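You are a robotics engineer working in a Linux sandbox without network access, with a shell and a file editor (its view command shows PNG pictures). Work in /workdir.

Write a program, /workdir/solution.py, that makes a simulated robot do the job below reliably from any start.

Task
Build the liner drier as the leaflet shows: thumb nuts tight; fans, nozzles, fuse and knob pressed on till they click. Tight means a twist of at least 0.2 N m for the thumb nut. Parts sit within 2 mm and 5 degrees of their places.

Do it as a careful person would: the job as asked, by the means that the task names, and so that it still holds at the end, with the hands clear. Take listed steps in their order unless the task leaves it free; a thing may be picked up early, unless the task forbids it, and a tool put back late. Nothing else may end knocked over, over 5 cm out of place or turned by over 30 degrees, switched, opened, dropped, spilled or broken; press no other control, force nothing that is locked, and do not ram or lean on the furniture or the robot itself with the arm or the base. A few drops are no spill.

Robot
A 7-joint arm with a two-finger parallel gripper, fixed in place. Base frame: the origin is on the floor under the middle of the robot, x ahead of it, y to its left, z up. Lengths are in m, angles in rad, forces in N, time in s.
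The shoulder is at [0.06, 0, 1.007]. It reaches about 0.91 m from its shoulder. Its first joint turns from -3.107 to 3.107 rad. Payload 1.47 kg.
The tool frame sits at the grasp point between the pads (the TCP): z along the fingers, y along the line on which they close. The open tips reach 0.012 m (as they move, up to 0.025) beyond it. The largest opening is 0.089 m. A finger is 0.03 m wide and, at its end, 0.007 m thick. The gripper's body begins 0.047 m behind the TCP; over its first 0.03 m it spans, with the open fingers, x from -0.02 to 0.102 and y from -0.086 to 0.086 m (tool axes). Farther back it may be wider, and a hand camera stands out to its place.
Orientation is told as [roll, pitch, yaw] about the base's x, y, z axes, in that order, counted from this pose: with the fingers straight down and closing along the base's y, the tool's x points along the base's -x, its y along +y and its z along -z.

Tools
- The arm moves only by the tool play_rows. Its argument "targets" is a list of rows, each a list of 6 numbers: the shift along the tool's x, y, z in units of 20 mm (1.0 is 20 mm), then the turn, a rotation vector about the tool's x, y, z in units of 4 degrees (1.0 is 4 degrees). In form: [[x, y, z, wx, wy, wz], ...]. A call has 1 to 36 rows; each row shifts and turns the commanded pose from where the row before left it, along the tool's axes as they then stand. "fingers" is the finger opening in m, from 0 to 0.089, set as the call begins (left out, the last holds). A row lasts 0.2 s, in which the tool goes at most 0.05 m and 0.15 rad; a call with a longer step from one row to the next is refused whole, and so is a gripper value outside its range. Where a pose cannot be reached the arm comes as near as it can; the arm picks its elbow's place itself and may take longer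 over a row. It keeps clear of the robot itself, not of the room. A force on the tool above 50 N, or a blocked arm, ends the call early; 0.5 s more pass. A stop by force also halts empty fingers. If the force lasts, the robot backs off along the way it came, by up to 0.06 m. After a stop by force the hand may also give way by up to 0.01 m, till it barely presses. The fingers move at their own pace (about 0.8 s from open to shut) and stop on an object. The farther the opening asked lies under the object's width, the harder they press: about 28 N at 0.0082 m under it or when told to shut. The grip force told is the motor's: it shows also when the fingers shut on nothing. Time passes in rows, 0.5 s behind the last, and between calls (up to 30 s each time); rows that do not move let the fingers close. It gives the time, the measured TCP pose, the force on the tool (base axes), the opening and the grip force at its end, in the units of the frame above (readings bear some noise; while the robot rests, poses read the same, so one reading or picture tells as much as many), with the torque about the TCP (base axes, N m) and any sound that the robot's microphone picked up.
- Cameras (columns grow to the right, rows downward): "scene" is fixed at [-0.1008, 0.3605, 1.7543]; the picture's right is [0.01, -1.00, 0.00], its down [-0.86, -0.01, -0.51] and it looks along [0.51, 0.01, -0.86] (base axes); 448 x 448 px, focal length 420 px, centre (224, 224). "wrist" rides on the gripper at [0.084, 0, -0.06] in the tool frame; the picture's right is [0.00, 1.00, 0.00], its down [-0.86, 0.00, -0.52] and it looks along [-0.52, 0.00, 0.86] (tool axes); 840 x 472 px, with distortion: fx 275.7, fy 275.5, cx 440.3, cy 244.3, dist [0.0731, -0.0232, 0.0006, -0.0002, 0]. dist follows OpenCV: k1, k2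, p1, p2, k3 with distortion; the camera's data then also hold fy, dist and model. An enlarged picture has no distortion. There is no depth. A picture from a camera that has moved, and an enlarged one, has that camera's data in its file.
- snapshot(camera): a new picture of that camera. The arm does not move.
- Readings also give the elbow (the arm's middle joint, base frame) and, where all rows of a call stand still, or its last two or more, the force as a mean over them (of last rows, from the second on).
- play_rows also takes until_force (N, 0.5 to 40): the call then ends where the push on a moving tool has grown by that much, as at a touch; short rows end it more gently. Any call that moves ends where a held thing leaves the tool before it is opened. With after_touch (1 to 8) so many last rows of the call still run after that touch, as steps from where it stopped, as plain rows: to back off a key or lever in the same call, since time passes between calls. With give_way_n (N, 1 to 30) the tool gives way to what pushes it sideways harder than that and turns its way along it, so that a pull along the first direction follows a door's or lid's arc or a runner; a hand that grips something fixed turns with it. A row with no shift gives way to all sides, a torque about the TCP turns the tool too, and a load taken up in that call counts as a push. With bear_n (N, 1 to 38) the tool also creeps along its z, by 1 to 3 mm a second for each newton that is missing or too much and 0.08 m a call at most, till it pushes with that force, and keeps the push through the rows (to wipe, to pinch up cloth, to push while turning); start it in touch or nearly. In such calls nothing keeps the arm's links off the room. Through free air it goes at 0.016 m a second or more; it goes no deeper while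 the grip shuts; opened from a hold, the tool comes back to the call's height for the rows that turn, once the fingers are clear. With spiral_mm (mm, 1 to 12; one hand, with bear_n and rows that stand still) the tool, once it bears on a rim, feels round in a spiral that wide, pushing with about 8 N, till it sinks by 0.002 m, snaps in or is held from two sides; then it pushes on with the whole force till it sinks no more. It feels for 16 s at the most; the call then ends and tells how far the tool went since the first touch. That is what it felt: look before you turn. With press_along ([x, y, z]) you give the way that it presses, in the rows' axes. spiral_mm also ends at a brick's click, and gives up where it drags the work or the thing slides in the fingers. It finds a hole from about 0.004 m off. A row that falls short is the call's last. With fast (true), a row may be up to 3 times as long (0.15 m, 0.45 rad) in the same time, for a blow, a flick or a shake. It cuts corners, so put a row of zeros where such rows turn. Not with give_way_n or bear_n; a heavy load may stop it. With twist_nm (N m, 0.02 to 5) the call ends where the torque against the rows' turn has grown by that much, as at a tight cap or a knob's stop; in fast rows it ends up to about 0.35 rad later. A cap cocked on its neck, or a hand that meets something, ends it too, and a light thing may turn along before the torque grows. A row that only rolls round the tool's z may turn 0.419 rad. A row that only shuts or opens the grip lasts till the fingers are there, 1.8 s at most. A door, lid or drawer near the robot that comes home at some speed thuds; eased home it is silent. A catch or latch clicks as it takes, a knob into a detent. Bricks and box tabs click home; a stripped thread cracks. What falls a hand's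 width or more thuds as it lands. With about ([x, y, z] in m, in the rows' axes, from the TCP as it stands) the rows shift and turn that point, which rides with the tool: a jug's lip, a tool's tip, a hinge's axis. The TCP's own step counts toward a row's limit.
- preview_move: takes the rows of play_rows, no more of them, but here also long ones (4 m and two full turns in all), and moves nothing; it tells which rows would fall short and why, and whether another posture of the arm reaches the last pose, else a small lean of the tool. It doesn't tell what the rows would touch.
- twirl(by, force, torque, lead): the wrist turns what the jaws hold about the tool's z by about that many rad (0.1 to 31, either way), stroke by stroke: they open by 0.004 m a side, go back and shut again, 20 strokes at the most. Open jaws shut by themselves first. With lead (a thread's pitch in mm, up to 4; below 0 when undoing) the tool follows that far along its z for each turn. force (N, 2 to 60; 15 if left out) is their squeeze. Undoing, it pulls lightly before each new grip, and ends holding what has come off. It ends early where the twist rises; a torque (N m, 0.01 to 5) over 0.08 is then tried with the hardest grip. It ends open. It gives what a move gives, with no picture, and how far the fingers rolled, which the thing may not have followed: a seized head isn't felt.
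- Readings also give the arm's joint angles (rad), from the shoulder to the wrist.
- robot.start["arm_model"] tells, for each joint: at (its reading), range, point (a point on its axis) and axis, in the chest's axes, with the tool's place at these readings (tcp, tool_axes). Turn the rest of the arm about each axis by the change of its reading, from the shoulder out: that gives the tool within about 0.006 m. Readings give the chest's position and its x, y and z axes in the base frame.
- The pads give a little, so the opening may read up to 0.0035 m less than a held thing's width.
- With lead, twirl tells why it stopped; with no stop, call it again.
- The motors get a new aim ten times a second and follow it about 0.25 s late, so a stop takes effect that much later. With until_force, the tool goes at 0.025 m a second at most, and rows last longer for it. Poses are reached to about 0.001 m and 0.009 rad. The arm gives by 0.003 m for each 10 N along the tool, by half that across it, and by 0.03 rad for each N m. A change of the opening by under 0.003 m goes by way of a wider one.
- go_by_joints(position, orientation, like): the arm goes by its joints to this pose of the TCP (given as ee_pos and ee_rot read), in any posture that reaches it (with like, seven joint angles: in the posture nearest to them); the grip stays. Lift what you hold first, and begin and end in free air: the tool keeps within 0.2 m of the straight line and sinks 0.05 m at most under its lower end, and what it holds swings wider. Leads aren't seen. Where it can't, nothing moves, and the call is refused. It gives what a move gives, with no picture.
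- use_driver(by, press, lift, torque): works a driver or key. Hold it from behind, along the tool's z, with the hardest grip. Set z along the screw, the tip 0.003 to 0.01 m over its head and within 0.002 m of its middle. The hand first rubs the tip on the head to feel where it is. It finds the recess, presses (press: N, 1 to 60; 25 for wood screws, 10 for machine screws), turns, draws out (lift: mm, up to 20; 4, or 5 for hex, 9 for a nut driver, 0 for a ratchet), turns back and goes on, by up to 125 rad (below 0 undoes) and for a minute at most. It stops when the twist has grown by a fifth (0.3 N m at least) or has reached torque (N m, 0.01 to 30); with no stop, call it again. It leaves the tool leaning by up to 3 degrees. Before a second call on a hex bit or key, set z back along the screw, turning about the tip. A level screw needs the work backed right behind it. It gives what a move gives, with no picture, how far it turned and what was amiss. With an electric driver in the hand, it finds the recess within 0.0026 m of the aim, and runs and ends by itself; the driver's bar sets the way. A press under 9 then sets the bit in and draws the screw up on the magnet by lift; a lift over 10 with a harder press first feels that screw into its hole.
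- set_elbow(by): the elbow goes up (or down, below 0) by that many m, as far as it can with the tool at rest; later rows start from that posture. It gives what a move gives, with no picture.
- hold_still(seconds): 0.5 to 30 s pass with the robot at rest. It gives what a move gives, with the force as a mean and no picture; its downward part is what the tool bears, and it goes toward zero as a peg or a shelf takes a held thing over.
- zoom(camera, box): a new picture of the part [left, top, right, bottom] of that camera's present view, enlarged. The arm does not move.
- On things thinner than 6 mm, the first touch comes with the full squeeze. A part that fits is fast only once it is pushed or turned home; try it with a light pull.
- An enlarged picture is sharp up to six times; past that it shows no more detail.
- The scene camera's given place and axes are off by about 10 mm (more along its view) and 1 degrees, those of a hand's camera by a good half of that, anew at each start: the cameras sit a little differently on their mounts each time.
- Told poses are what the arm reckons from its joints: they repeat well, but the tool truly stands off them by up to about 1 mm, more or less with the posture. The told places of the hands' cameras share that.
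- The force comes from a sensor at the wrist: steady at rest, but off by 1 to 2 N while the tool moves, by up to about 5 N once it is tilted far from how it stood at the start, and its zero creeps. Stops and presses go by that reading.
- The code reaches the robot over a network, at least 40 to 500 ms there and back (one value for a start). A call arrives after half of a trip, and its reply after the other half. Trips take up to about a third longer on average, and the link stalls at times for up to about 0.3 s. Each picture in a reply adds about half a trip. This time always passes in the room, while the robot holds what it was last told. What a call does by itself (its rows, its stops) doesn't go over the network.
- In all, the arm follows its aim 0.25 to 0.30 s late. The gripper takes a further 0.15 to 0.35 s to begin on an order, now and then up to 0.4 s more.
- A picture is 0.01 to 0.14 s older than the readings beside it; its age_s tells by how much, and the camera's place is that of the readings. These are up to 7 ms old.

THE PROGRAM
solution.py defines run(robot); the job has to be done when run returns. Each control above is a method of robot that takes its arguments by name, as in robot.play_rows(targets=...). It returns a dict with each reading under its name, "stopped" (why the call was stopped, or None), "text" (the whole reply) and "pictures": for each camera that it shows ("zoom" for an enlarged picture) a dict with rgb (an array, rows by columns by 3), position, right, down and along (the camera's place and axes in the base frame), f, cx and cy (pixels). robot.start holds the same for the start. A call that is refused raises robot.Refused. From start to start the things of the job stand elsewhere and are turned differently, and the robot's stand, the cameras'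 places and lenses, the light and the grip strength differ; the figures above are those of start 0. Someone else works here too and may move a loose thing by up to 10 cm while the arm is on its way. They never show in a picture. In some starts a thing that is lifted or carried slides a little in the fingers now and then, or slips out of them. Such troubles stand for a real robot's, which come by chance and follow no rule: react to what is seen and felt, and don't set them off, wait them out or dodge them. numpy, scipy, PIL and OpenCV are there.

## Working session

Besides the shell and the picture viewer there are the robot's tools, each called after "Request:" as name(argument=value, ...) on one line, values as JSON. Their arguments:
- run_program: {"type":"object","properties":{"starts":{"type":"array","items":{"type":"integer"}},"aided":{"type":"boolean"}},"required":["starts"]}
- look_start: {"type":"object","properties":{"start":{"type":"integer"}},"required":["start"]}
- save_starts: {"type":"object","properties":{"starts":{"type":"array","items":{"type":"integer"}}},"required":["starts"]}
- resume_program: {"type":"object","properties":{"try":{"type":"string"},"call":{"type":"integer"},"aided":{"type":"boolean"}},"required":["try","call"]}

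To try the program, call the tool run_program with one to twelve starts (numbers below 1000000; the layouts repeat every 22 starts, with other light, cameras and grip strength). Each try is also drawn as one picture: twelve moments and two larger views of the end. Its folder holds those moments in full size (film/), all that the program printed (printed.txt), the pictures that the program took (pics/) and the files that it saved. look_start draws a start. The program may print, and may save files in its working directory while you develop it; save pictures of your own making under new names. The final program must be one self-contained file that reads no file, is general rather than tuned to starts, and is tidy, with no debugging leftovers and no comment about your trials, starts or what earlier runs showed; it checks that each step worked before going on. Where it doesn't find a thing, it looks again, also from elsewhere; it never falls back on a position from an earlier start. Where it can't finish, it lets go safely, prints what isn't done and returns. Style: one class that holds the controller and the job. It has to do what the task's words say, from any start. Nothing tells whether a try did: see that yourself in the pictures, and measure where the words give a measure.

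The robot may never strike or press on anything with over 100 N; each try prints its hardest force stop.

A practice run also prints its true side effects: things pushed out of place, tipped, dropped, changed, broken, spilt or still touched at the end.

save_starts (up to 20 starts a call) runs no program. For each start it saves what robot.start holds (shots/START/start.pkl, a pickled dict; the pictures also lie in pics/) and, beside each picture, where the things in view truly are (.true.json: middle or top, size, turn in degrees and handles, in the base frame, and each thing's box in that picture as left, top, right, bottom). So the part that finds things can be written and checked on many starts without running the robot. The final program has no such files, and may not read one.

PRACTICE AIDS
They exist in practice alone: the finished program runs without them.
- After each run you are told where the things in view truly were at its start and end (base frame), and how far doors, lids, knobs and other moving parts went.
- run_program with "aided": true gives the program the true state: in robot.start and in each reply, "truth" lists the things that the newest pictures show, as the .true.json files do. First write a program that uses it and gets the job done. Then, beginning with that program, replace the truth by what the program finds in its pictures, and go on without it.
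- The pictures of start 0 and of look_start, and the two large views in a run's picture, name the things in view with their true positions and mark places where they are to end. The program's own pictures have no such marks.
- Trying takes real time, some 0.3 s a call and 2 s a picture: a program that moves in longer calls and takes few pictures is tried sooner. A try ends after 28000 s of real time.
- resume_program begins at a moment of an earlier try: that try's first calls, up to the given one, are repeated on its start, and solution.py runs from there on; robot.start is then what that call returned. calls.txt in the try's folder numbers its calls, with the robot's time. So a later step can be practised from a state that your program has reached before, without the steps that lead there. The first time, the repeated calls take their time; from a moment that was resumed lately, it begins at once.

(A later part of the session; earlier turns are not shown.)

```bash
cd /workdir && cat src/h_job.py
```

```text
# ---------------------------------------------------------------- the job

def step(kind, at, height, entry, finish=None, carrier=None, short=0):
    """One line of the leaflet: the part's seat on the base, how far over it the fit begins (mm), how the part is made
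    fast, the kind of part that it goes onto, and how far over its seat the fingers leave it to slide or be screwed on."""
    return Record(kind=kind, seat=pose(np.r_[at, height] * MM), entry=entry * MM, finish=finish, carrier=carrier, short=short * MM)


STEPS = [*[step(MOTOR, (x, 0), -17.7, 17.7, short=7) for x in WELLS],
         *[step(FAN, (x, 0), 20.3, 12, "click", MOTOR) for x in WELLS],
         *[step(DUCT, (x, 0), 0, 7.8) for x in WELLS],
         step(BAR, (0, 0), 4, 22.2),
         *[step(NUT, (x, 0), 12.8, 13.4, "screw", short=5) for x in STUDS],
         step(KNOB, KNOB_SHAFT, 0.5, 11.6, "click"), step(FUSE, FUSE_HOLE, -16, 16, "click"), step(FILTER, SLOT, -17.7, 17.7),
         *[step(BARREL, (x, 0), 57, 9, None, DUCT) for x in WELLS],
         *[step(NOZZLE, (x, 0), 84, 9, "click", BARREL) for x in WELLS]]
GIVE = np.array([0.15, 0.15, 0.3]) * MM
NUT_TORQUE, NUT_PITCH = 0.3, 1.0


class Builder:
    def __init__(self, robot):
        self.robot, self.heard = robot, ""
        self.note(robot.start)
        self.lens = robot.start["pictures"]["wrist"]
        self.mount, self.correction = inv(self.tool) @ make_view(self.lens).told, np.eye(4)
        self.site = self.maps = self.cast = self.held = self.lost_near = None
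        self.loose, self.seated = [], []

    # -------- moving

    def note(self, reply):
        self.tool = pose(reply["ee_pos"], Rotation.from_euler("xyz", reply["ee_rot"]).as_matrix() @ DOWN)
        self.width, self.elbow, self.force = reply["grip_width"], reply["elbow"], np.array(reply["wrist_force"])
        self.heard += str(reply.get("heard", ""))
        return reply

    def play(self, path, stride=0.04, **options):
        """Goes through the poses in straight lines, in rows no longer than stride. Gives the last reply."""
        rows, last = [], self.tool
        for target in path:
            change = np.r_[(target - last)[:3, 3], turn_of(target @ inv(last))]
            count = int(max(norm(change[:3]) / stride, norm(change[3:]) / 0.13) * 0.999) + 1
            for _ in range(count):
                move, last = inv(last) @ nudged(last, change / count), nudged(last, change / count)
                rows.append(np.r_[move[:3, 3] / 0.02, turn_of(move) / rad(4)].tolist())
        for first in range(0, len(rows), 36):
            reply = self.note(self.robot.play_rows(targets=rows[first:first + 36], **options))
            if reply["stopped"]:
                break
        return reply

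    def settle(self, goal, tolerance=0.0004):
        for _ in range(3):
            if norm((goal - self.tool)[:3, 3]) > tolerance or norm(turn_of(goal @ inv(self.tool))) > 0.01:
                self.play([goal])

    def set_fingers(self, opening):
        self.note(self.robot.play_rows(targets=[[0] * 6], fingers=opening))

    def load_points(self):
        """Points on the hand and on what it holds, in the tool's frame."""
        points = skin(finger_blocks(0.089)[:4] + finger_blocks(0.03)[:2] + hand_blocks(0.089), 0.025)
        return np.vstack([points, carry(inv(self.held.grip), skin_of(self.held.kind.form, 0.008))]) if self.held else points

    def travel(self, goal, **options):
        """Takes the tool to a pose, over all that is on the bench."""
        goal = within_reach(goal)
        self.play(route(self.maps, self.tool, goal, self.load_points()), **options)
        self.check_hold()
        if posture(self.tool[None]).elbow[0, 2] > self.elbow[2] + 0.012:
            self.note(self.robot.set_elbow(by=0.15))
        if norm((goal - self.tool)[:3, 3]) > 0.01:
            raise RuntimeError("the arm didn't get where it was sent")

    def check_hold(self):
        if self.held and self.width < 0.5 * self.held.width:
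            self.lost_near, self.held = self.tool[:3, 3], None
            raise RuntimeError("the part has slipped out of the fingers")

    def reset_posture(self):
        terms = arm_terms(self.tool)
        home = tool_from([terms[0], 0.42, 1.08, 0, 0, np.clip(terms[5], -1.5, 1.5)])
        try:
            self.note(self.robot.go_by_joints(position=home[:3, 3].tolist(), like=np.array(elbow_up_joints(home)).tolist(),
                                              orientation=Rotation.from_matrix(home[:3, :3] @ DOWN).as_euler("xyz").tolist()))
        except self.robot.Refused:
            self.note(self.robot.set_elbow(by=0.3))

    # -------- seeing

    def look(self, points):
        """An enlarged picture from the hand camera that takes in the points."""
        lens, local = self.lens, carry(inv(self.tool @ self.mount @ self.correction), points)
        flat = np.clip(local[:, :2] / np.maximum(local[:, 2:], 0.01), -1.5, 1.5)
        square = np.sum(flat ** 2, axis=1, keepdims=True)
        pixels = flat * (1 + lens["dist"][0] * square + lens["dist"][1] * square ** 2) * lens["f"] + [lens["cx"], lens["cy"]]
        size = np.array(lens["rgb"].shape[1::-1])
        low, high = np.clip(pixels.min(axis=0), 0, size), np.clip(pixels.max(axis=0), 0, size)
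        half = size / 2 * max(np.max((high - low) / size), 1 / 6)
        middle = np.clip((low + high) / 2, half, size - half)
        box = np.rint(np.r_[middle - half, middle + half]).astype(int).tolist()
        view = make_view(self.robot.zoom(camera="wrist", box=box)["pictures"]["zoom"], [(shape(*finger_blocks(self.width)), self.tool)])
        view.camera, view.cast = view.told @ self.correction, self.cast
        return view

    def look_at(self, bodies, margin):
        points = np.vstack([carry(place, skin_of(form, 0.008)) for form, place in bodies])
        return self.look(np.vstack([points + axis * margin for axis in (X, -X, Y, -Y)]))

    def look_around(self, point, radius):
        return self.look(point + heading(np.arange(12) * np.pi / 6) * radius)

    def viewpoints(self, target, distance, slants):
        """Tool poses that the arm can take and that show the target from this far, and their lines of sight."""
        axes = np.array([tool_from([bearing(target), 1, 0, x, -y, roll])[:3, :3] for y in (-0.3, 0, 0.2, 0.4, 0.6, 0.8)
                         for x in (-0.3, 0, 0.3) for roll in np.linspace(-2.4, 2.4, 17)] * len(slants))
        slants = np.repeat(slants, len(axes) // len(slants))
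        sights = axes[:, :, 2] * np.cos(slants)[:, None] - axes[:, :, 0] * np.sin(slants)[:, None]
        tools = np.array([pose(target - distance * sight - frame @ self.mount[:3, 3], frame) for sight, frame in zip(sights, axes)])
        arm = posture(tools)
        good = (arm.spare > 0.015) & (arm.span > 0.27) & (np.abs(arm.roll) < ROLL_LIMIT) & (arm.twist < 0.9) & (arm.bend > 0.3)
        good &= (norm(tools[:, :2, 3] - SHOULDER[:2], axis=1) > 0.24) & (headroom(self.maps.wide, self.maps.bench, tools, self.load_points()) > 0.03)
        return tools[good], sights[good]

    def effort(self, tools):
        return 0.5 * Rotation.from_matrix(self.tool[:3, :3].T @ tools[:, :3, :3]).magnitude() + angle_between(tools[:, :3, 2], -Z)

    def scan(self, stations, distance):
        """Views from above of the bench's whole length."""
        views, bench = [], self.maps.bench
        for station in stations[::-1] if carry(inv(bench), self.tool[:3, 3])[0] > 0 else stations:
            tools, sights = self.viewpoints(carry(bench, X * station), distance, (0.1, 0.22))
            if len(tools):
                cost = 2 * angle_between(sights, -Z) - 3 * np.abs(tools[:, :3, 1] @ bench[:3, 1]) + 0.3 * self.effort(tools)
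                self.travel(tools[cost.argmin()], fingers=0.089)
                views.append(self.look(carry(bench, X * station + np.array([X * 0.15, -X * 0.15, Y * 0.27, -Y * 0.27]))))
        return views

    def calibrate(self, base, scan):
        """Finds out how the camera sits on the hand, from views of the base with the hand turned four ways."""
        views = []
        for roll, lean, slant in ((2.2, 0, 0.4), (0.8, 0.45, 0.45), (-0.8, 0, 0.4), (-2.2, 0.3, 0.4)):
            tools, _ = self.viewpoints(base[:3, 3], 0.25, (slant,))
            if len(tools):
                terms = np.array([arm_terms(tool) for tool in tools])
                self.travel(tools[(np.abs(terms[:, 5] - roll) + 2 * norm(terms[:, 3:5] - [0, -lean], axis=1)).argmin()])
                views.append(self.look(carry(base, np.array([[x, y, 0] for x in (-0.125, 0.125) for y in (-0.06, 0.06)]))))
        result = camera_error(views + showing(scan, base, 2), base)
        self.correction = result.error
        for view in scan:
            view.camera = view.told @ self.correction
        return result

    def survey(self):
        """Finds the bench, the base and the parts."""
        bench, _ = find_bench(make_view(self.robot.start["pictures"]["scene"]))
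        back = np.arange(MAP_SIZE[1], dtype=np.float32) * CELL + MAP_CORNER[1]
        self.maps = Record(bench=bench, wide=np.tile(np.clip(BENCH_TOP + (back - 0.17) * 2.5, 0.86, 1.1), (MAP_SIZE[0], 1)))
        self.reset_posture()
        views = self.scan(np.linspace(-0.43, 0.6, 9), 0.4)
        self.cast = np.median([cast_of(view.rgb) for view in views], axis=0)
        for view in views:
            view.cast = self.cast
        base = self.calibrate(find_base(views, bench).pose, views).base
        self.site = survey_site(views, bench)
        stand_base(self.site, base)
        self.review(views)
        self.search()

    def bodies(self, apart_from=None):
        """The loose and the seated parts as (shape, pose)."""
        return ([(part.kind.form, part.pose) for part in self.loose if part is not apart_from]
                + [(part.kind.form, self.site.base @ part.pose) for part in self.seated])

    def remap(self):
        self.maps = obstacles(self.site, self.bodies())

    def missing(self):
        known = [part.kind for part in self.loose + self.seated + [self.held] if part]
        return {kind.name: kind.count - sum(other is kind for other in known) for kind in KINDS}

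    def review(self, views, around=None):
        """Strikes off the loose parts that the views show to be gone, and looks in them for all that are missing."""
        for part in list(self.loose):
            form, screens = part.kind.form, self.bodies(part) + [(SLAB, self.site.base), *self.site.tall]
            clear = [view for view in views if inside(view, project(view, carry(part.pose, skin_of(form, 0.008)))[0]).all()
                     and len(visible_edges(form, part.pose, view, screens)) > 0.4 * len(form.edges)]
            if clear and max(fit(form, part.pose, [view], (1.5, 0.8, 0.5), (0.002,) * 3 + (0.1,) * 3, screens).share for view in clear) < 0.27:
                self.forget(part)
        area = [(-0.5, 0.7), (-0.22, 0.28)] if around is None else [(middle - 0.22, middle + 0.22) for middle in carry(inv(self.site.bench), around)[:2]]
        if any(self.missing().values()):
            self.loose += find_parts(self.site, views, self.missing(), self.bodies(), *area)
        self.remap()

    def forget(self, part):
        self.loose = [other for other in self.loose if other is not part]
        self.lost_near = part.pose[:3, 3]

    def search(self):
        """Looks for the missing parts: from three sides where one was last seen, then all over the bench."""
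        def complete():
            return not any(count for name, count in self.missing().items() if name != RING.name)

        views, used, around = [], [], self.lost_near
        if around is not None and not complete():
            around = np.r_[around[:2], BENCH_TOP]
            tools, sights = self.viewpoints(around, 0.33, (0.15, 0.35))
            for _ in range(3 if len(tools) else 0):
                cost = 0.3 * self.effort(tools) + 2 * np.abs(angle_between(sights, -Z) - 0.3 * bool(used))
                choice = (cost + sum(3 * np.maximum(0.45 - angle_between(sights, sight), 0) for sight in used)).argmin()
                used.append(sights[choice])
                self.travel(tools[choice], fingers=0.089)
                views.append(self.look_around(around, 0.17))
                if len(views) > 1:
                    self.review(views, around)
                if complete():
                    break
        for stations, distance in ((np.linspace(-0.43, 0.6, 9), 0.4), (np.linspace(-0.47, 0.68, 12), 0.33)):
            if not complete():
                self.review(self.scan(stations, distance))
        self.lost_near = None

    def locate(self, part, views):
        """Measures a loose part again. Gives how far its outline has moved, or None if it isn't there."""
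        form, middle = part.kind.form, pose(part.kind.form.middle)
        leans = tilts([15, 30], 30) if part.kind.round else [turn(part.pose[:3, 0] * angle) for angle in rad([-25, -12, 12, 25])]
        guesses = [rested(self.site, form, nudged(part.pose @ middle, np.r_[0, 0, 0, turn_of(lean)]) @ inv(middle)) for lean in leans]
        seen = best_fit(self.site, part.kind, [part.pose] + guesses * (len(views) == 1), views, self.bodies(part) + [(SLAB, self.site.base)], 3)
        if seen.share < 0.3:
            return None
        points = np.array([form.low, form.high]) * (Z if part.kind.round else 1)
        moved = norm(carry(seen.pose, points) - carry(part.pose, points), axis=1).max()
        part.pose, part.share = seen.pose, seen.share
        return moved

    def held_body(self):
        return self.held.kind.form, self.tool @ inv(self.held.grip)

    def measure_grip(self, view):
        """Measures how the held part sits in the fingers, in which it may have slid or swung."""
        held, form, place = self.held, self.held.kind.form, inv(self.held.grip)
        view = Record(**{**vars(view), "camera": inv(self.tool) @ view.camera, "screens": [(screen, np.eye(4)) for screen, _ in view.screens]})
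        pads, down = Z * (tip_reach(held.width) - 0.006), -self.tool[2, :3] * [1, 0, 1]
        guesses = [pose(pads + down * slide) @ pose(axes=turn(Y * angle)) @ pose(-pads) @ place
                   for slide in (0, 0.004, 0.008, 0.012, -0.004) for angle in rad([0, -12, 12, -25, 25])]
        hold = np.array([0.001, 0.0005, 0.001, 0.02, 0.03, 0.02]) * (1 if held.exact else 8)
        rough = sorted((fit(form, guess, [view], (2, 1), 2 * hold) for guess in guesses), key=lambda result: -result.share)
        same, *others = [fit(form, guess, [view], (1, 0.5, 0.25, 0.15), hold) for guess in [place] + [result.pose for result in rough[:3]]]
        best = max(others, key=lambda result: result.share)
        seen = best if best.share > 1.15 * same.share else same
        held.grip = inv(seen.pose)
        return seen

    def measure_base(self, views):
        screens = self.bodies() + ([self.held_body()] if self.held else [])
        return fit(BASE, self.site.base, views, (2, 1, 0.5, 0.25), (0.01, 0.01, 0.001, 0.004, 0.004, 0.1), screens)

    # -------- handling

    def plan(self, job):
        """The part to take for this step and the way to move it."""
        parts = [part for part in self.loose if part.kind is job.kind]
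        maps = [obstacles(self.site, self.bodies(part)) for part in parts]
        seat = self.site.base @ shifted(job.seat, Z * job.short)
        for choices in zip_longest(*[stages(self.site, others, job.kind, part.pose, seat) for part, others in zip(parts, maps)]):
            plans = [(best_transfer(others, job.kind, part.pose, *choice), part, others) for part, others, choice in zip(parts, maps, choices) if choice]
            plans = [Record(**vars(plan), part=part, maps=others) for plan, part, others in plans if plan]
            if plans:
                return min(plans, key=lambda plan: plan.cost)
        raise RuntimeError(f"there is no way to take hold of a {job.kind.name}")

    def pick(self, plan):
        """Takes the part up as planned. Gives False if what it sees on the way calls for another plan."""
        part, views, count = plan.part, [], len(self.loose)
        variant = inv(part.pose) @ plan.start
        self.travel(plan.start @ plan.grip @ pose(-Z * 0.11), fingers=plan.opening)
        self.review([self.look_around(part.pose[:3, 3], 0.14)], part.pose[:3, 3])
        if self.lost_near is not None:
            return False
        for back in (HOVER, 0):
            views.append(self.look_at([(part.kind.form, part.pose)], 0.012))
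            moved = self.locate(part, views)
            grasp = part.pose @ variant @ plan.grip
            if moved is None:
                self.forget(part)
            if moved is None or moved > 0.006 or np.isinf(strain(plan.maps, shifted(grasp, Z * 0.0005)[None], plan.width, plan.opening)[0]):
                self.remap()
                return False
            if back:
                self.play([grasp @ pose(-Z * back)], 0.025)
        stopped = self.play([grasp @ pose(-Z * 0.004)], 0.005, until_force=5)["stopped"] or self.play([grasp], 0.001, until_force=5)["stopped"]
        self.forget(part)
        if not stopped or norm((grasp - self.tool)[:3, 3]) < 0.002:
            self.set_fingers(0)
        if abs(self.width - plan.width + 0.001) > (0.008 if plan.loose else 0.0035):
            self.open_and_leave(plan.opening)
            raise RuntimeError("the fingers didn't close on the part")
        self.held = Record(kind=part.kind, grip=inv(part.pose @ variant) @ self.tool, width=plan.width, exact=not plan.loose, tries=0)
        self.maps, self.lost_near = plan.maps, None
        self.play([shifted(self.tool, Z * 0.01), shifted(self.tool, Z * HOVER)], 0.015)
        self.check_hold()
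        self.measure_grip(self.look_at([self.held_body()], 0.012))
        return True

    def choose_goal(self, job):
        """The best goal for the part as it is now held, and whether that is its seat."""
        held, seat = self.held, self.site.base @ shifted(job.seat, Z * job.short)
        for goals, _ in list(stages(self.site, self.maps, held.kind, self.held_body()[1], seat))[held.tries > 2:]:
            for lift in (0.001,) if goals.final else (0.001, 0.005):
                costs, ends = best_goals(self.maps, Record(**{**vars(goals), "poses": pose(Z * lift) @ goals.poses}), held.grip[None], held.width)
                if np.isfinite(costs[0]):
                    return shifted(ends[0], -Z * 0.001), goals.final
        raise RuntimeError("there is no place to put the part")

    def unload(self, idle):
        """Backs off till the arm no longer presses."""
        for _ in range(2):
            push = (self.force - idle) @ self.tool[:3, :3]
            if norm(push) > 2.5:
                self.play([self.tool @ pose(push * GIVE)])

    def open_and_leave(self, opening):
        self.set_fingers(opening)
        self.held = None
        self.play([self.tool @ pose(-Z * 0.01), self.tool @ pose(-Z * HOVER)], 0.015)

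    def put_down(self, goal):
        """Sets the held part down on the bench."""
        held = self.held
        self.travel(shifted(goal, Z * 0.03) @ held.grip)
        self.measure_grip(self.look_at([self.held_body()], 0.012))
        tool, idle = goal @ held.grip, self.force
        if not self.play([shifted(tool, Z * 0.004)], 0.004, until_force=4)["stopped"]:
            self.play([shifted(tool, -Z * 0.001)], 0.001, until_force=3)
        self.check_hold()
        self.unload(idle)
        self.loose.append(Record(kind=held.kind, pose=rested(self.site, held.kind.form, squared(held.kind, self.held_body()[1]))))
        self.open_and_leave(min(self.width + 2 * FINGER_GAP + 0.002, 0.089))
        self.remap()

    def line_up(self, job, local):
        """Looks at the held part and at its goal on the base, and gives the goal's pose as it shows from here."""
        form, base = self.held.kind.form, self.site.base
        views = [self.look_at([(SLAB, base)], 0.005), self.look_at([self.held_body(), (form, shifted(base @ local, Z * (job.entry - job.short)))], 0.008)]
        self.measure_grip(views[1])
        base = self.measure_base(views).pose
        goal = base @ local
        for part in self.seated:
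            if part.kind is job.carrier and norm((part.pose - local)[:2, 3]) < 0.01:
                seen = fit(part.kind.form, base @ part.pose, views, (1, 0.5, 0.25), (0.001, 0.001, 1e-4, 0.003, 0.003, 0.01), [self.held_body(), (SLAB, base)])
                goal = shifted(goal, (seen.pose[:3, 3] - goal[:3, 3]) * [1, 1, 0])
        return goal

    def insert(self, job, goal):
        """Brings the held part into its fit, and presses it till it clicks if it is to. Gives whether that worked."""
        held, local, entry = self.held, inv(self.site.base) @ goal, job.entry - job.short
        clear = max(entry + 0.02, 0.012 - headroom(self.maps.near, self.site.bench, goal[None], skin_of(held.kind.form, 0.004))[0])
        held.tries, self.heard = held.tries + 1, ""
        self.travel(shifted(goal, Z * clear) @ held.grip)
        goal = self.goal = self.line_up(job, local)
        tool = goal @ held.grip
        if norm(turn_of(tool @ inv(self.tool))) > 0.1 or np.isinf(strain(self.maps, shifted(tool, Z * 0.002)[None], held.width, round(held.width + 2 * FINGER_GAP, 3))[0]):
            return False

        def gap():
            self.check_hold()
            return (self.held_body()[1] - goal)[2, 3]

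        self.play([shifted(tool, Z * clear)])
        idle, down = self.force, (-tool[2, :3]).tolist()
        if not self.play([shifted(tool, Z * (entry + 0.002))], 0.004, until_force=4)["stopped"]:
            self.settle(shifted(tool, Z * (entry + 0.002)))
            self.play([shifted(tool, -Z * (0 if job.kind is MOTOR else 0.003))], 0.001, until_force=4)
        if abs(gap() - entry) < 0.004:
            self.play([self.tool] * 5, bear_n=8, spiral_mm=3, press_along=down)
        if gap() > 0.003:
            self.measure_grip(self.look_at([self.held_body()], 0.012))
        for force in (8, 12, 16) if job.finish == "click" and gap() < entry - 0.003 else ():
            if not self.heard:
                self.play([self.tool] * 6, bear_n=force, press_along=down)
        self.unload(idle)
        if self.heard if job.finish == "click" else gap() < 0.003:
            return True
        self.play([shifted(self.tool, Z * (max(entry - gap(), 0) + 0.005))], 0.005)
        return False

    def screw(self, nut):
        """Takes hold of the nut on its stud, high enough for the fingers to pass the ducts, and turns it tight."""
        width = self.held.width
        self.set_fingers(width + 2 * FINGER_GAP)
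        self.held = None
        self.settle(pose(nut[:3, 3] + Z * (0.004 + tip_reach(width)), swing(self.tool[:3, 2], -nut[:3, 2]) @ self.tool[:3, :3]))
        for _ in range(6):
            reply = self.note(self.robot.twirl(by=30, force=15, torque=NUT_TORQUE, lead=NUT_PITCH))
            if reply["stopped"]:
                break
        return "torque asked for" in str(reply["stopped"])

    def inspect(self, part):
        base = self.site.base
        views = [self.look_at([(SLAB, base)], 0.005), self.look_at([(part.kind.form, base @ part.pose)], 0.01)]
        base = self.measure_base(views).pose
        others = [(other.kind.form, base @ other.pose) for other in self.seated if other is not part] + [(SLAB, base)]
        return fit(part.kind.form, base @ part.pose, views, (3, 1.5, 0.8, 0.4, 0.2), (0.001, 0.001, 0.005, 0.05, 0.05, 0.05), others), base

    def attempt(self, job):
        """One move toward getting a step done. Gives whether it is done."""
        if not self.held:
            if self.lost_near is not None or not any(part.kind is job.kind for part in self.loose):
                self.search()
            if not self.pick(self.plan(job)):
                return False
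        goal, final = self.choose_goal(job)
        if not final:
            self.put_down(goal)
            return False
        if not self.insert(job, goal):
            return False
        if job.finish == "screw":
            self.screw(pose(np.r_[self.goal[:2, 3], self.held_body()[1][2, 3]], self.goal[:3, :3]))
        self.open_and_leave(max(self.width, BANDS[job.kind.name][0].width + 2 * FINGER_GAP))
        self.seated.append(Record(kind=job.kind, pose=shifted(inv(self.site.base) @ goal, -Z * job.short)))
        self.remap()
        self.inspect(self.seated[-1])
        return True

    def do(self, job):
        for _ in range(14):
            try:
                if self.attempt(job):
                    return True
            except (RuntimeError, self.robot.Refused) as trouble:
                print(f"{job.kind.name}: {trouble}")
        return False

    def build(self):
        self.survey()
        for job in STEPS:
            self.do(job)


def run(robot):
    Builder(robot).build()
```

```bash
cd /workdir && cat src/a_geo.py src/b_models.py src/c_fit.py
```

```text
"""Builds the liner drier as its leaflet shows.

Every part is known by its shape. The program finds the parts by fitting these shapes to the edges in
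the hand camera's pictures, plans each grip against a height map of the bench, measures the part again
in the fingers, sets it in its place by feel and checks it there before it goes on.
"""
from functools import lru_cache
from itertools import product, zip_longest
from types import SimpleNamespace as Record

import cv2
import numpy as np
from scipy import ndimage
from scipy.optimize import least_squares
from scipy.spatial.transform import Rotation

MM = 1e-3
X, Y, Z = np.eye(3)
inv, norm, rad = np.linalg.inv, np.linalg.norm, np.radians


# ---------------------------------------------------------------- poses (4 x 4 matrices)

def unit(v):
    return v / np.maximum(norm(v, axis=-1, keepdims=True), 1e-12)


def turn(vector):
    return Rotation.from_rotvec(vector).as_matrix()


def turn_of(matrix):
    return Rotation.from_matrix(matrix[:3, :3]).as_rotvec()


def heading(angle):
    return np.stack([np.cos(angle), np.sin(angle), np.zeros_like(angle)], axis=-1)


def pose(origin=(0, 0, 0), axes=np.eye(3)):
    matrix = np.eye(4)
    matrix[:3, :3], matrix[:3, 3] = axes, origin
    return matrix


def carry(matrix, points):
    return points @ matrix[:3, :3].T + matrix[:3, 3]


def shifted(matrix, by):
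    return pose(by) @ matrix


def nudged(matrix, step):
    """The pose shifted by step[:3] and turned about its own origin by step[3:6], in base axes."""
    return pose(matrix[:3, 3] + step[:3], turn(step[3:6]) @ matrix[:3, :3])


def swing(start, end):
    """The shortest turn that takes one direction to another."""
    axis = np.cross(start, end)
    if norm(axis) < 1e-9:
        axis = np.cross(start, X if abs(start[0]) < 0.9 else Y)
    return turn(unit(axis) * angle_between(start, end))


def angle_between(a, b):
    return np.arccos(np.clip(np.sum(unit(a) * unit(b), axis=-1), -1, 1))


def wrap(angle):
    return (angle + np.pi) % (2 * np.pi) - np.pi


# ---------------------------------------------------------------- shapes (given in mm, kept in m)
# A shape is a set of solids with the edges that a camera may see on them. An edge sample is a row of
# nine numbers: its place, its direction, and the way out of the solid.

def line(start, end, out=Z, spacing=3.0):
    start, end = np.array(start, float), np.array(end, float)
    count = int(np.clip(norm(end - start) / spacing, 3, 40))
    places = start + np.outer((np.arange(count) + 0.5) / count, end - start)
    return np.hstack([places * MM, np.tile(np.r_[unit(end - start), unit(np.array(out, float))], (count, 1))])


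def circle(radius, centre, out=(0, 1)):
    count = int(np.clip(3 * radius, 16, 48))
    spoke = heading(np.arange(count) * 2 * np.pi / count + radius)
    return np.hstack([(spoke * radius + centre) * MM, np.cross(Z, spoke), unit(spoke * out[0] + Z * out[1])])


def rectangle(x, y, z, out=Z):
    corners = [(x[0], y[0], z), (x[1], y[0], z), (x[1], y[1], z), (x[0], y[1], z)]
    return np.vstack([line(corners[i - 1], corners[i], out) for i in range(4)])


def turned(profile, at=(0, 0, 0)):
    """A turned solid from its outline of (radius, height) corners: up the outside, down the inside."""
    profile = np.array(profile, float)
    along = unit(np.roll(profile, -1, axis=0) - profile)
    normals = np.c_[along[:, 1], -along[:, 0]]
    edges = [circle(r, np.add(at, Z * z), normals[i] + normals[i - 1]) for i, (r, z) in enumerate(profile) if r > 0]
    reach = profile[:, 0].max()
    return Record(profile=profile * MM, normals=normals, at=np.array(at) * MM, edges=np.vstack(edges),
                  low=np.add(at, [-reach, -reach, profile[:, 1].min()]) * MM,
                  high=np.add(at, [reach, reach, profile[:, 1].max()]) * MM)


def block(x, y, z):
    limits, edges = np.array([sorted(x), sorted(y), sorted(z)], float), []
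    for axis in range(3):
        for a, b in ((0, 0), (0, 1), (1, 0), (1, 1)):
            sides = np.roll([0, a, b], axis)
            start, out = limits[[0, 1, 2], sides], np.roll([0, 2 * a - 1, 2 * b - 1], axis)
            edges.append(line(start, start + np.eye(3)[axis] * np.ptp(limits[axis]), out))
    return Record(profile=None, edges=np.vstack(edges), low=limits[:, 0] * MM, high=limits[:, 1] * MM)


def shape(*solids, marks=(), bulk=()):
    """Marks are further edges on the solids; bulk takes up room but shows no edges and hides nothing."""
    whole = [*solids, *bulk]
    low, high = np.min([s.low for s in whole], axis=0), np.max([s.high for s in whole], axis=0)
    return Record(solids=solids, whole=whole, edges=np.vstack([s.edges for s in solids] + list(marks)), low=low, high=high,
                  middle=(low + high) / 2, radius=norm(high - low) / 2, skins={})


def outline(solid, eye):
    """Edge samples along the two lines where a turned solid's sides curve out of the eye's sight."""
    rows, eye = [np.empty((0, 9))], eye - solid.at
    for start, end, (nr, nz) in zip(solid.profile, np.roll(solid.profile, -1, axis=0), solid.normals):
        length = norm(end - start)
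        cosine = (nr * start[0] - nz * (eye[2] - start[1])) / max(nr * np.hypot(*eye[:2]), 1e-9)
        if nr > 0.1 and length > 2.5 * MM and abs(cosine) < 1:
            count = int(max(3, length / (2 * MM)))
            r, z = (start + np.outer((np.arange(count) + 0.5) / count, end - start)).T
            for side in (-1, 1):
                spoke = heading(np.arctan2(eye[1], eye[0]) + side * np.arccos(cosine))
                fixed = np.tile(np.r_[nr * Z - nz * spoke, nr * spoke + nz * Z], (count, 1))
                rows.append(np.hstack([np.outer(r, spoke) + np.outer(z, Z) + solid.at, fixed]))
    return np.vstack(rows)


def blocked(solid, points, eye):
    """Tells for each point whether the solid lies between it and the eye."""
    rays = eye - points + 1e-12
    near, far = (solid.low - points) / rays, (solid.high - points) / rays
    hit = np.maximum(np.minimum(near, far).max(axis=1), 0) < np.minimum(np.maximum(near, far).min(axis=1), 1)
    if solid.profile is None or not hit.any():
        return hit
    (px, py, pz), (dx, dy, dz) = (points[hit] - solid.at).T[:, :, None], rays[hit].T[:, :, None]
    (r0, z0), (r1, z1) = solid.profile.T, np.roll(solid.profile, -1, axis=0).T
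    flat = np.abs(z1 - z0) < 1e-6
    t = (z0 - pz) / dz
    radius = np.hypot(px + t * dx, py + t * dy)
    crossed = flat & (t > 0) & (t < 1) & ((radius - r0) * (radius - r1) < 0)
    slope = (r1 - r0) / np.where(flat, 1, z1 - z0)
    r, dr = r0 + slope * (pz - z0), slope * dz
    a, b, c = dx * dx + dy * dy - dr * dr, px * dx + py * dy - r * dr, px * px + py * py - r * r
    square = b * b - a * c
    for side in (-1, 1):
        t = (side * np.sqrt(np.maximum(square, 0)) - b) / np.where(a == 0, 1e-15, a)
        crossed |= ~flat & (square > 0) & (t > 0) & (t < 1) & ((pz + t * dz - z0) * (pz + t * dz - z1) < 0)
    hit[hit] = crossed.any(axis=1)
    return hit


def hidden(points, eye, bodies):
    """Tells for each point whether one of the (shape, pose) bodies hides it from the eye."""
    result = np.zeros(len(points), bool)
    for form, place in bodies:
        back = inv(place)
        local_points, local_eye = carry(back, points), carry(back, eye)
        for solid in form.solids:
            result |= blocked(solid, local_points, local_eye)
    return result


# ---------------------------------------------------------------- the kit, the bench and the hand

BENCH_TOP, BOARD_THICKNESS, BASE_HEIGHT = 0.74, 0.008, 0.045
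WELLS, STUDS, FUSE_HOLE, KNOB_SHAFT, SLOT = (-100, 100), (-26, 26), (-35, -58), (35, -58), (0, 60)


def pin(radius, height, at):
    return turned([(0, 0.12), (radius, 0.12), (radius, height - 1.1), (radius - 1, height), (0, height)], (*at, 0))


SLAB = shape(block((-144.8, 144.8), (-79.8, 79.8), (-17.7, 0)))
BASE = shape(*SLAB.solids,
             *[turned([(23, 0.12), (23, 6.7), (19, 7.8), (19, 0.12)], (x, 0, 0)) for x in WELLS],
             *[pin(3, 26.2, (x, 0)) for x in STUDS], pin(3, 12.1, KNOB_SHAFT),
             marks=[circle(14.4, (x, 0, 0)) for x in WELLS]
             + [circle(5.4, (*FUSE_HOLE, 0)), rectangle((-35.65, 35.65), (53.35, 66.65), 0)])

BOARD = shape(block((-124.5, 124.5), (-134.5, 134.5), (0.12, 8)))
BOARD_SPACING = 0.61


def kind(name, count, form, crown, colour=None, patches=(), two_sided=False):
    """One kind of part, upright on z = 0 as it is built in. Its crown is the outline that shows best from above;
    its patches are samples of the faces that have its colour."""
    patches = np.vstack([np.empty((0, 9)), *patches])
    return Record(name=name, count=count, form=form, crown=crown, colour=colour, patches=patches, two_sided=two_sided,
                  round=form.solids[0].profile is not None, mark=patches[:, :3].mean(axis=0) if len(patches) else form.middle)


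def rings(height, *radii, out=(0, 1)):
    return np.vstack([circle(radius, Z * height, out) for radius in radii])


def belts(*corners):
    return np.vstack([circle(radius, Z * height, (1, 0)) for radius, height in corners])


def window(x, z):
    corners = np.array([(-x, 6, z), (x, 6, z), (x, 6, 42 - z), (-x, 6, 42 - z)])
    return np.vstack([line(corners[i - 1] * [1, y, 1], corners[i] * [1, y, 1], Y * y) for i in range(4) for y in (-1, 1)])


HUE_ANGLES = {"red": 1, "orange": -43, "yellow": -83, "teal": 174, "blue": 121}
MOTOR = kind("motor", 2, shape(turned([(0, 0), (14, 0), (14, 24), (14, 34), (14, 37), (13, 38), (2, 38), (2, 49.2),
                                       (1.2, 50), (0, 50)])), rings(38, 13.5), "blue", [belts((14, 28), (14, 30))])
FAN = kind("fan", 2, shape(turned([(21, 0), (21, 11), (19, 11), (19, 0)]),
                           turned([(0, 0), (8, 0), (8, 12.4), (6, 16), (0, 16)])), rings(11, 21, 19, 8))
DUCT = kind("duct", 2, shape(turned([(33, 0), (33, 3.2), (27, 3.2), (27, 66), (24.2, 66), (24.2, 0)])), rings(66, 27, 24.2), "black")
BAR = kind("clamp bar", 1, shape(block((-71.4, 71.4), (-10.85, 10.85), (0, 8.65)), marks=[circle(3.5, (x, 0, 8.65)) for x in STUDS]),
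           rectangle((-71.4, 71.4), (-10.85, 10.85), 8.65), two_sided=True)
NUT = kind("thumb nut", 2, shape(turned([(13.1, 0), (13.25, 11), (12.3, 12), (4.1, 12), (3.3, 11.2), (3.3, 0)]), marks=[rings(12, 4.05)]),
           rings(12, 12.9, 3.8), "yellow", [rings(12, 8), rings(0, 8, out=(0, -1))], two_sided=True)
KNOB = kind("knob", 1, shape(turned([(0, 0), (13, 0), (13, 12), (12.75, 12), (12.75, 15.3), (11.25, 17), (0, 17)])),
            rings(16, 12.5), "yellow", [rings(17, 1, 2, 3)])
FUSE = kind("fuse", 1, shape(turned([(0, 0), (5, 0), (5, 16), (9, 16), (9, 28.8), (7.8, 30), (0, 30)])),
            rings(29, 8.7), "red", [rings(30, 5), belts((9, 19), (9, 25))])
FILTER = kind("filter", 1, shape(block((-35, 35), (-6, 6), (0, 42)), marks=[window(30, 6)]),
              rectangle((-35, 35), (-21, 21), 12), "blue", [window(32.5, 3)], two_sided=True)
BARREL = kind("heater barrel", 2, shape(turned([(23, 0), (23, 9), (27, 9), (27, 26), (27, 36), (23.5, 36), (23.5, 26), (19, 26), (19, 0)])),
              rings(36, 27, 23.5), "orange", [rings(36, 25.2), belts((27, 14), (27, 21), (27, 31))])
NOZZLE = kind("nozzle", 2, shape(turned([(23, 0), (23, 9), (27, 9), (27, 24), (17, 58.8), (13.4, 58.8), (20, 24), (20, 0)]),
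                                 bulk=[turned([(0, 58), (15, 58), (11, 65), (4, 69), (0, 69)])]),
              rings(58.8, 17, 13.4), "teal", [belts((27, 16)), rings(33, 24.5, out=(3, 1)), rings(47, 20.5, out=(3, 1))])
RING = kind("spare ring", 1, shape(turned([(10.6, 0), (10.6, 10), (6.4, 10), (6.4, 0)])), rings(10, 10.6, 6.4), "black", [rings(10, 8.5)], two_sided=True)
KINDS = DUCT, BARREL, NOZZLE, FILTER, BAR, FAN, NUT, KNOB, FUSE, RING, MOTOR
NOZZLE_SAG = rad(16)
FILTER_FLAT = pose([0, 0.021, 0.006], turn(X * np.pi / 2))

# The bench's frame has x along the front edge and y toward the back. What stands along the back is kept clear of.
TABLE_CORNER = np.array([-0.46, -0.2])
TABLE = shape(block((298, 397), (165, 264), (0.12, 7)),
              marks=[line((x, -200, 0), (x + 290, -200, 0), spacing=8) for x in (-460, -170, 120, 410)]
              + [line((-460, -200, 0), (-460, 180, 0), spacing=6)])
LEAFLET = shape(block((-456, -35), (0, 4), (0, 345))), pose([0, 0.195, 0.005], turn(-X * rad(28)))
POLISHER = shape(block((-65, 65), (-61, 61), (0.12, 47)), block((33, 57), (-66, -61), (8, 26)),
                 turned([(0, 47), (34, 47), (34, 50.4), (25.5, 60), (25.5, 101), (16, 101), (16, 126), (0, 126)])), pose([0.2, 0.24, 0])
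BACK_ROW = shape(block((-25, 105), (265, 365), (0, 32)), turned([(0, 0), (27, 0), (27, 28), (0, 28)], (347, 215, 0)),
                 block((486, 1100), (85, 222), (0, 5)), *[block((x - 8, x + 8), (215, 280), (0, 13)) for x in (490, 558, 625)],
                 block((400, 1100), (295, 380), (0, 160)), block((-460, 1100), (380, 480), (0, 600)))


def tip_reach(width):
    """How far the finger tips stand beyond the TCP at this opening."""
    return np.sqrt(0.055 ** 2 - (width / 2 - 0.009) ** 2) - 0.030


def finger_blocks(width):
    half, tip = width / 2 / MM, tip_reach(width) / MM
    steps = ((0, 7, 17.5, 0, 15.5), (0, 13.5, 40, 17.5, 15.5), (0, 22, 50, 40, 16), (4, 34, 70, 50, 16))
    return [block((-x, x), (side * (half + inner), side * (half + outer)), (tip - back, tip - front))
            for inner, outer, back, front, x in steps for side in (-1, 1)]


def hand_blocks(width):
    knuckles = max(width / 2 / MM + 42, 62)
    return [block((-21, 21), (-52, 52), (-80, -47)), block((-16, 16), (-knuckles, knuckles), (-95, -47)),
            block((-38, 38), (-55, 55), (-135, -80)), block((-52, -20), (-18, 18), (-110, -62)),
            block((66, 108), (-16, 16), (-85, -47)), block((30, 70), (-8, 8), (-115, -72)),
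            block((-45, 45), (-45, 45), (-290, -135))]


# ---------------------------------------------------------------- pictures and shape fitting

def make_view(picture, screens=()):
    """A picture without distortion, its camera's pose, and the bodies (the fingers) that stand before it."""
    axes = Rotation.from_matrix(np.column_stack([picture["right"], picture["down"], picture["along"]])).as_matrix()
    camera = pose(picture["position"], axes)
    return Record(rgb=np.asarray(picture["rgb"], np.uint8), told=camera, camera=camera, f=picture["f"],
                  centre=np.array([picture["cx"], picture["cy"]]) - 0.5, screens=list(screens), layers={})


def project(view, points):
    """The pixels and depths of points."""
    local = (points - view.camera[:3, 3]) @ view.camera[:3, :3]
    depth = np.maximum(local[..., 2], 1e-3)
    return local[..., :2] / depth[..., None] * view.f + view.centre, depth


def inside(view, pixels, margin=3):
    return np.all((pixels > margin) & (pixels < np.array(view.rgb.shape[1::-1]) - 1 - margin), axis=-1)


def rays_of(view, pixels):
    flat = (np.asarray(pixels, float) - view.centre) / view.f
    return unit(np.concatenate([flat, np.ones_like(flat[..., :1])], axis=-1) @ view.camera[:3, :3].T)


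def on_plane(view, pixels, height):
    rays, eye = rays_of(view, pixels), view.camera[:3, 3]
    return eye + rays * (height - eye[2]) / np.minimum(rays[..., 2:], -1e-3)


def sample(image, pixels):
    """The image's values at pixels (rows by columns by 2)."""
    return cv2.remap(image, pixels.astype(np.float32), None, cv2.INTER_LINEAR, borderMode=cv2.BORDER_CONSTANT)


def gradients(view, stride):
    """The picture's structure tensor (xx, xy, yy) for a search in steps of so many pixels."""
    if stride not in view.layers:
        image = cv2.GaussianBlur(np.log(view.rgb.astype(np.float32) + 25), (0, 0), 0.8 * stride)
        gx, gy = (cv2.Sobel(image, cv2.CV_32F, i, 1 - i, scale=stride / 8) for i in (1, 0))
        view.layers[stride] = np.dstack([(gx * gx).sum(2), (gx * gy).sum(2), (gy * gy).sum(2)])
    return view.layers[stride]


def edge_strength(tensor, nx, ny):
    """How much of an edge with this normal there is: the contrast across it less that along it."""
    xx, xy, yy = tensor[..., 0], tensor[..., 1], tensor[..., 2]
    across = np.maximum(xx * nx * nx + 2 * xy * nx * ny + yy * ny * ny, 0)
    return np.sqrt(across) - 1.5 * np.sqrt(np.maximum(xx + yy - across, 0))


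def visible_edges(form, place, view, screens=()):
    """The shape's edge samples (in its own frame) that the view should show."""
    eye = view.camera[:3, 3]
    local_eye = carry(inv(place), eye)
    edges = np.vstack([form.edges] + [outline(s, local_eye) for s in form.solids if s.profile is not None])
    edges = edges[inside(view, project(view, carry(place, edges[:, :3]))[0])]
    lifted = carry(place, edges[:, :3] + 0.15 * MM * edges[:, 6:])
    return edges[~hidden(lifted, eye, [(form, place), *view.screens, *screens])]


def edges_in_view(view, place, edges):
    """The edge samples' places, pixels, normals in the picture and m per pixel."""
    points = carry(place, edges[:, :3])
    pixels, depth = project(view, points)
    ahead = unit(project(view, points + 0.1 * MM * edges[:, 3:6] @ place[:3, :3].T)[0] - pixels)
    return points, pixels, ahead[:, ::-1] * [-1, 1], depth / view.f


def match_edges(view, place, edges, spread):
    """Looks across each edge sample, about spread (m) far, for the picture's edge. Gives the samples' places,
    how far off their edges are (m), the direction of that, and how much each match counts (0 to 1)."""
    points, pixels, normals, scale = edges_in_view(view, place, edges)
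    width = np.maximum(spread / scale, 0.7)
    stride = int(2 ** np.clip(np.floor(np.log2(np.median(width) / 3)), 0, 3))
    reach = int(min(np.ceil(2.5 * np.median(width) / stride) + 2, 30))
    steps = np.arange(-reach, reach + 1) * stride
    tensor = sample(gradients(view, stride), pixels[:, None] + steps[:, None] * normals[:, None])
    strength = np.maximum(edge_strength(tensor, normals[:, :1], normals[:, 1:]), 0)
    before, here, after = strength[:, :-2], strength[:, 1:-1], strength[:, 2:]
    offsets = steps[1:-1] + stride * 0.5 * (after - before) / np.maximum(2 * here - before - after, 1e-9)
    peak = (here > before) & (here >= after)
    offsets = np.where(peak, offsets, 0)
    worth = peak * here ** 2 / (here ** 2 + 0.025 ** 2) * np.exp(-0.5 * (offsets / width[:, None]) ** 2)
    best = np.arange(len(points)), worth.argmax(axis=1)
    slant = np.sum(normals * (pixels - view.centre), axis=1) / view.f
    across = np.c_[normals, -slant] @ view.camera[:3, :3].T
    return points, offsets[best] * scale, across, worth[best]


def fit(form, place, views, spreads=(2, 1, 0.5, 0.25), hold=(0.02,) * 3 + (1,) * 3, screens=(), anchor=None):
    """Moves the shape till its edges lie on those in the views. The spreads (mm) narrow the search stage by
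    stage; hold tells how far (m and rad, base axes) the pose is expected to lie from anchor, or from its start.
    Gives the pose, the share of the edges that were found, and their count."""
    anchor, stiffness = place if anchor is None else anchor, 1 / np.square(hold)
    found = shown = 0
    for spread in spreads:
        seen = [(view, visible_edges(form, place, view, screens)) for view in views]
        seen = [(view, edges) for view, edges in seen if len(edges) > 5]
        for _ in range(4):
            drift = np.r_[place[:3, 3] - anchor[:3, 3], turn_of(place @ inv(anchor))]
            matrix, vector, found, shown = np.diag(stiffness), -stiffness * drift, 0, 0
            for view, edges in seen:
                points, offsets, across, worth = match_edges(view, place, edges, spread * MM)
                rows = np.c_[across, np.cross(points - place[:3, 3], across)]
                weighted = rows.T * worth / (2 * spread * MM) ** 2
                matrix, vector = matrix + weighted @ rows, vector + weighted @ offsets
                found, shown = found + worth.sum(), shown + len(worth)
            place = nudged(place, np.linalg.solve(matrix, vector))
    return Record(pose=place, share=found / max(shown, 60), found=found)
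```

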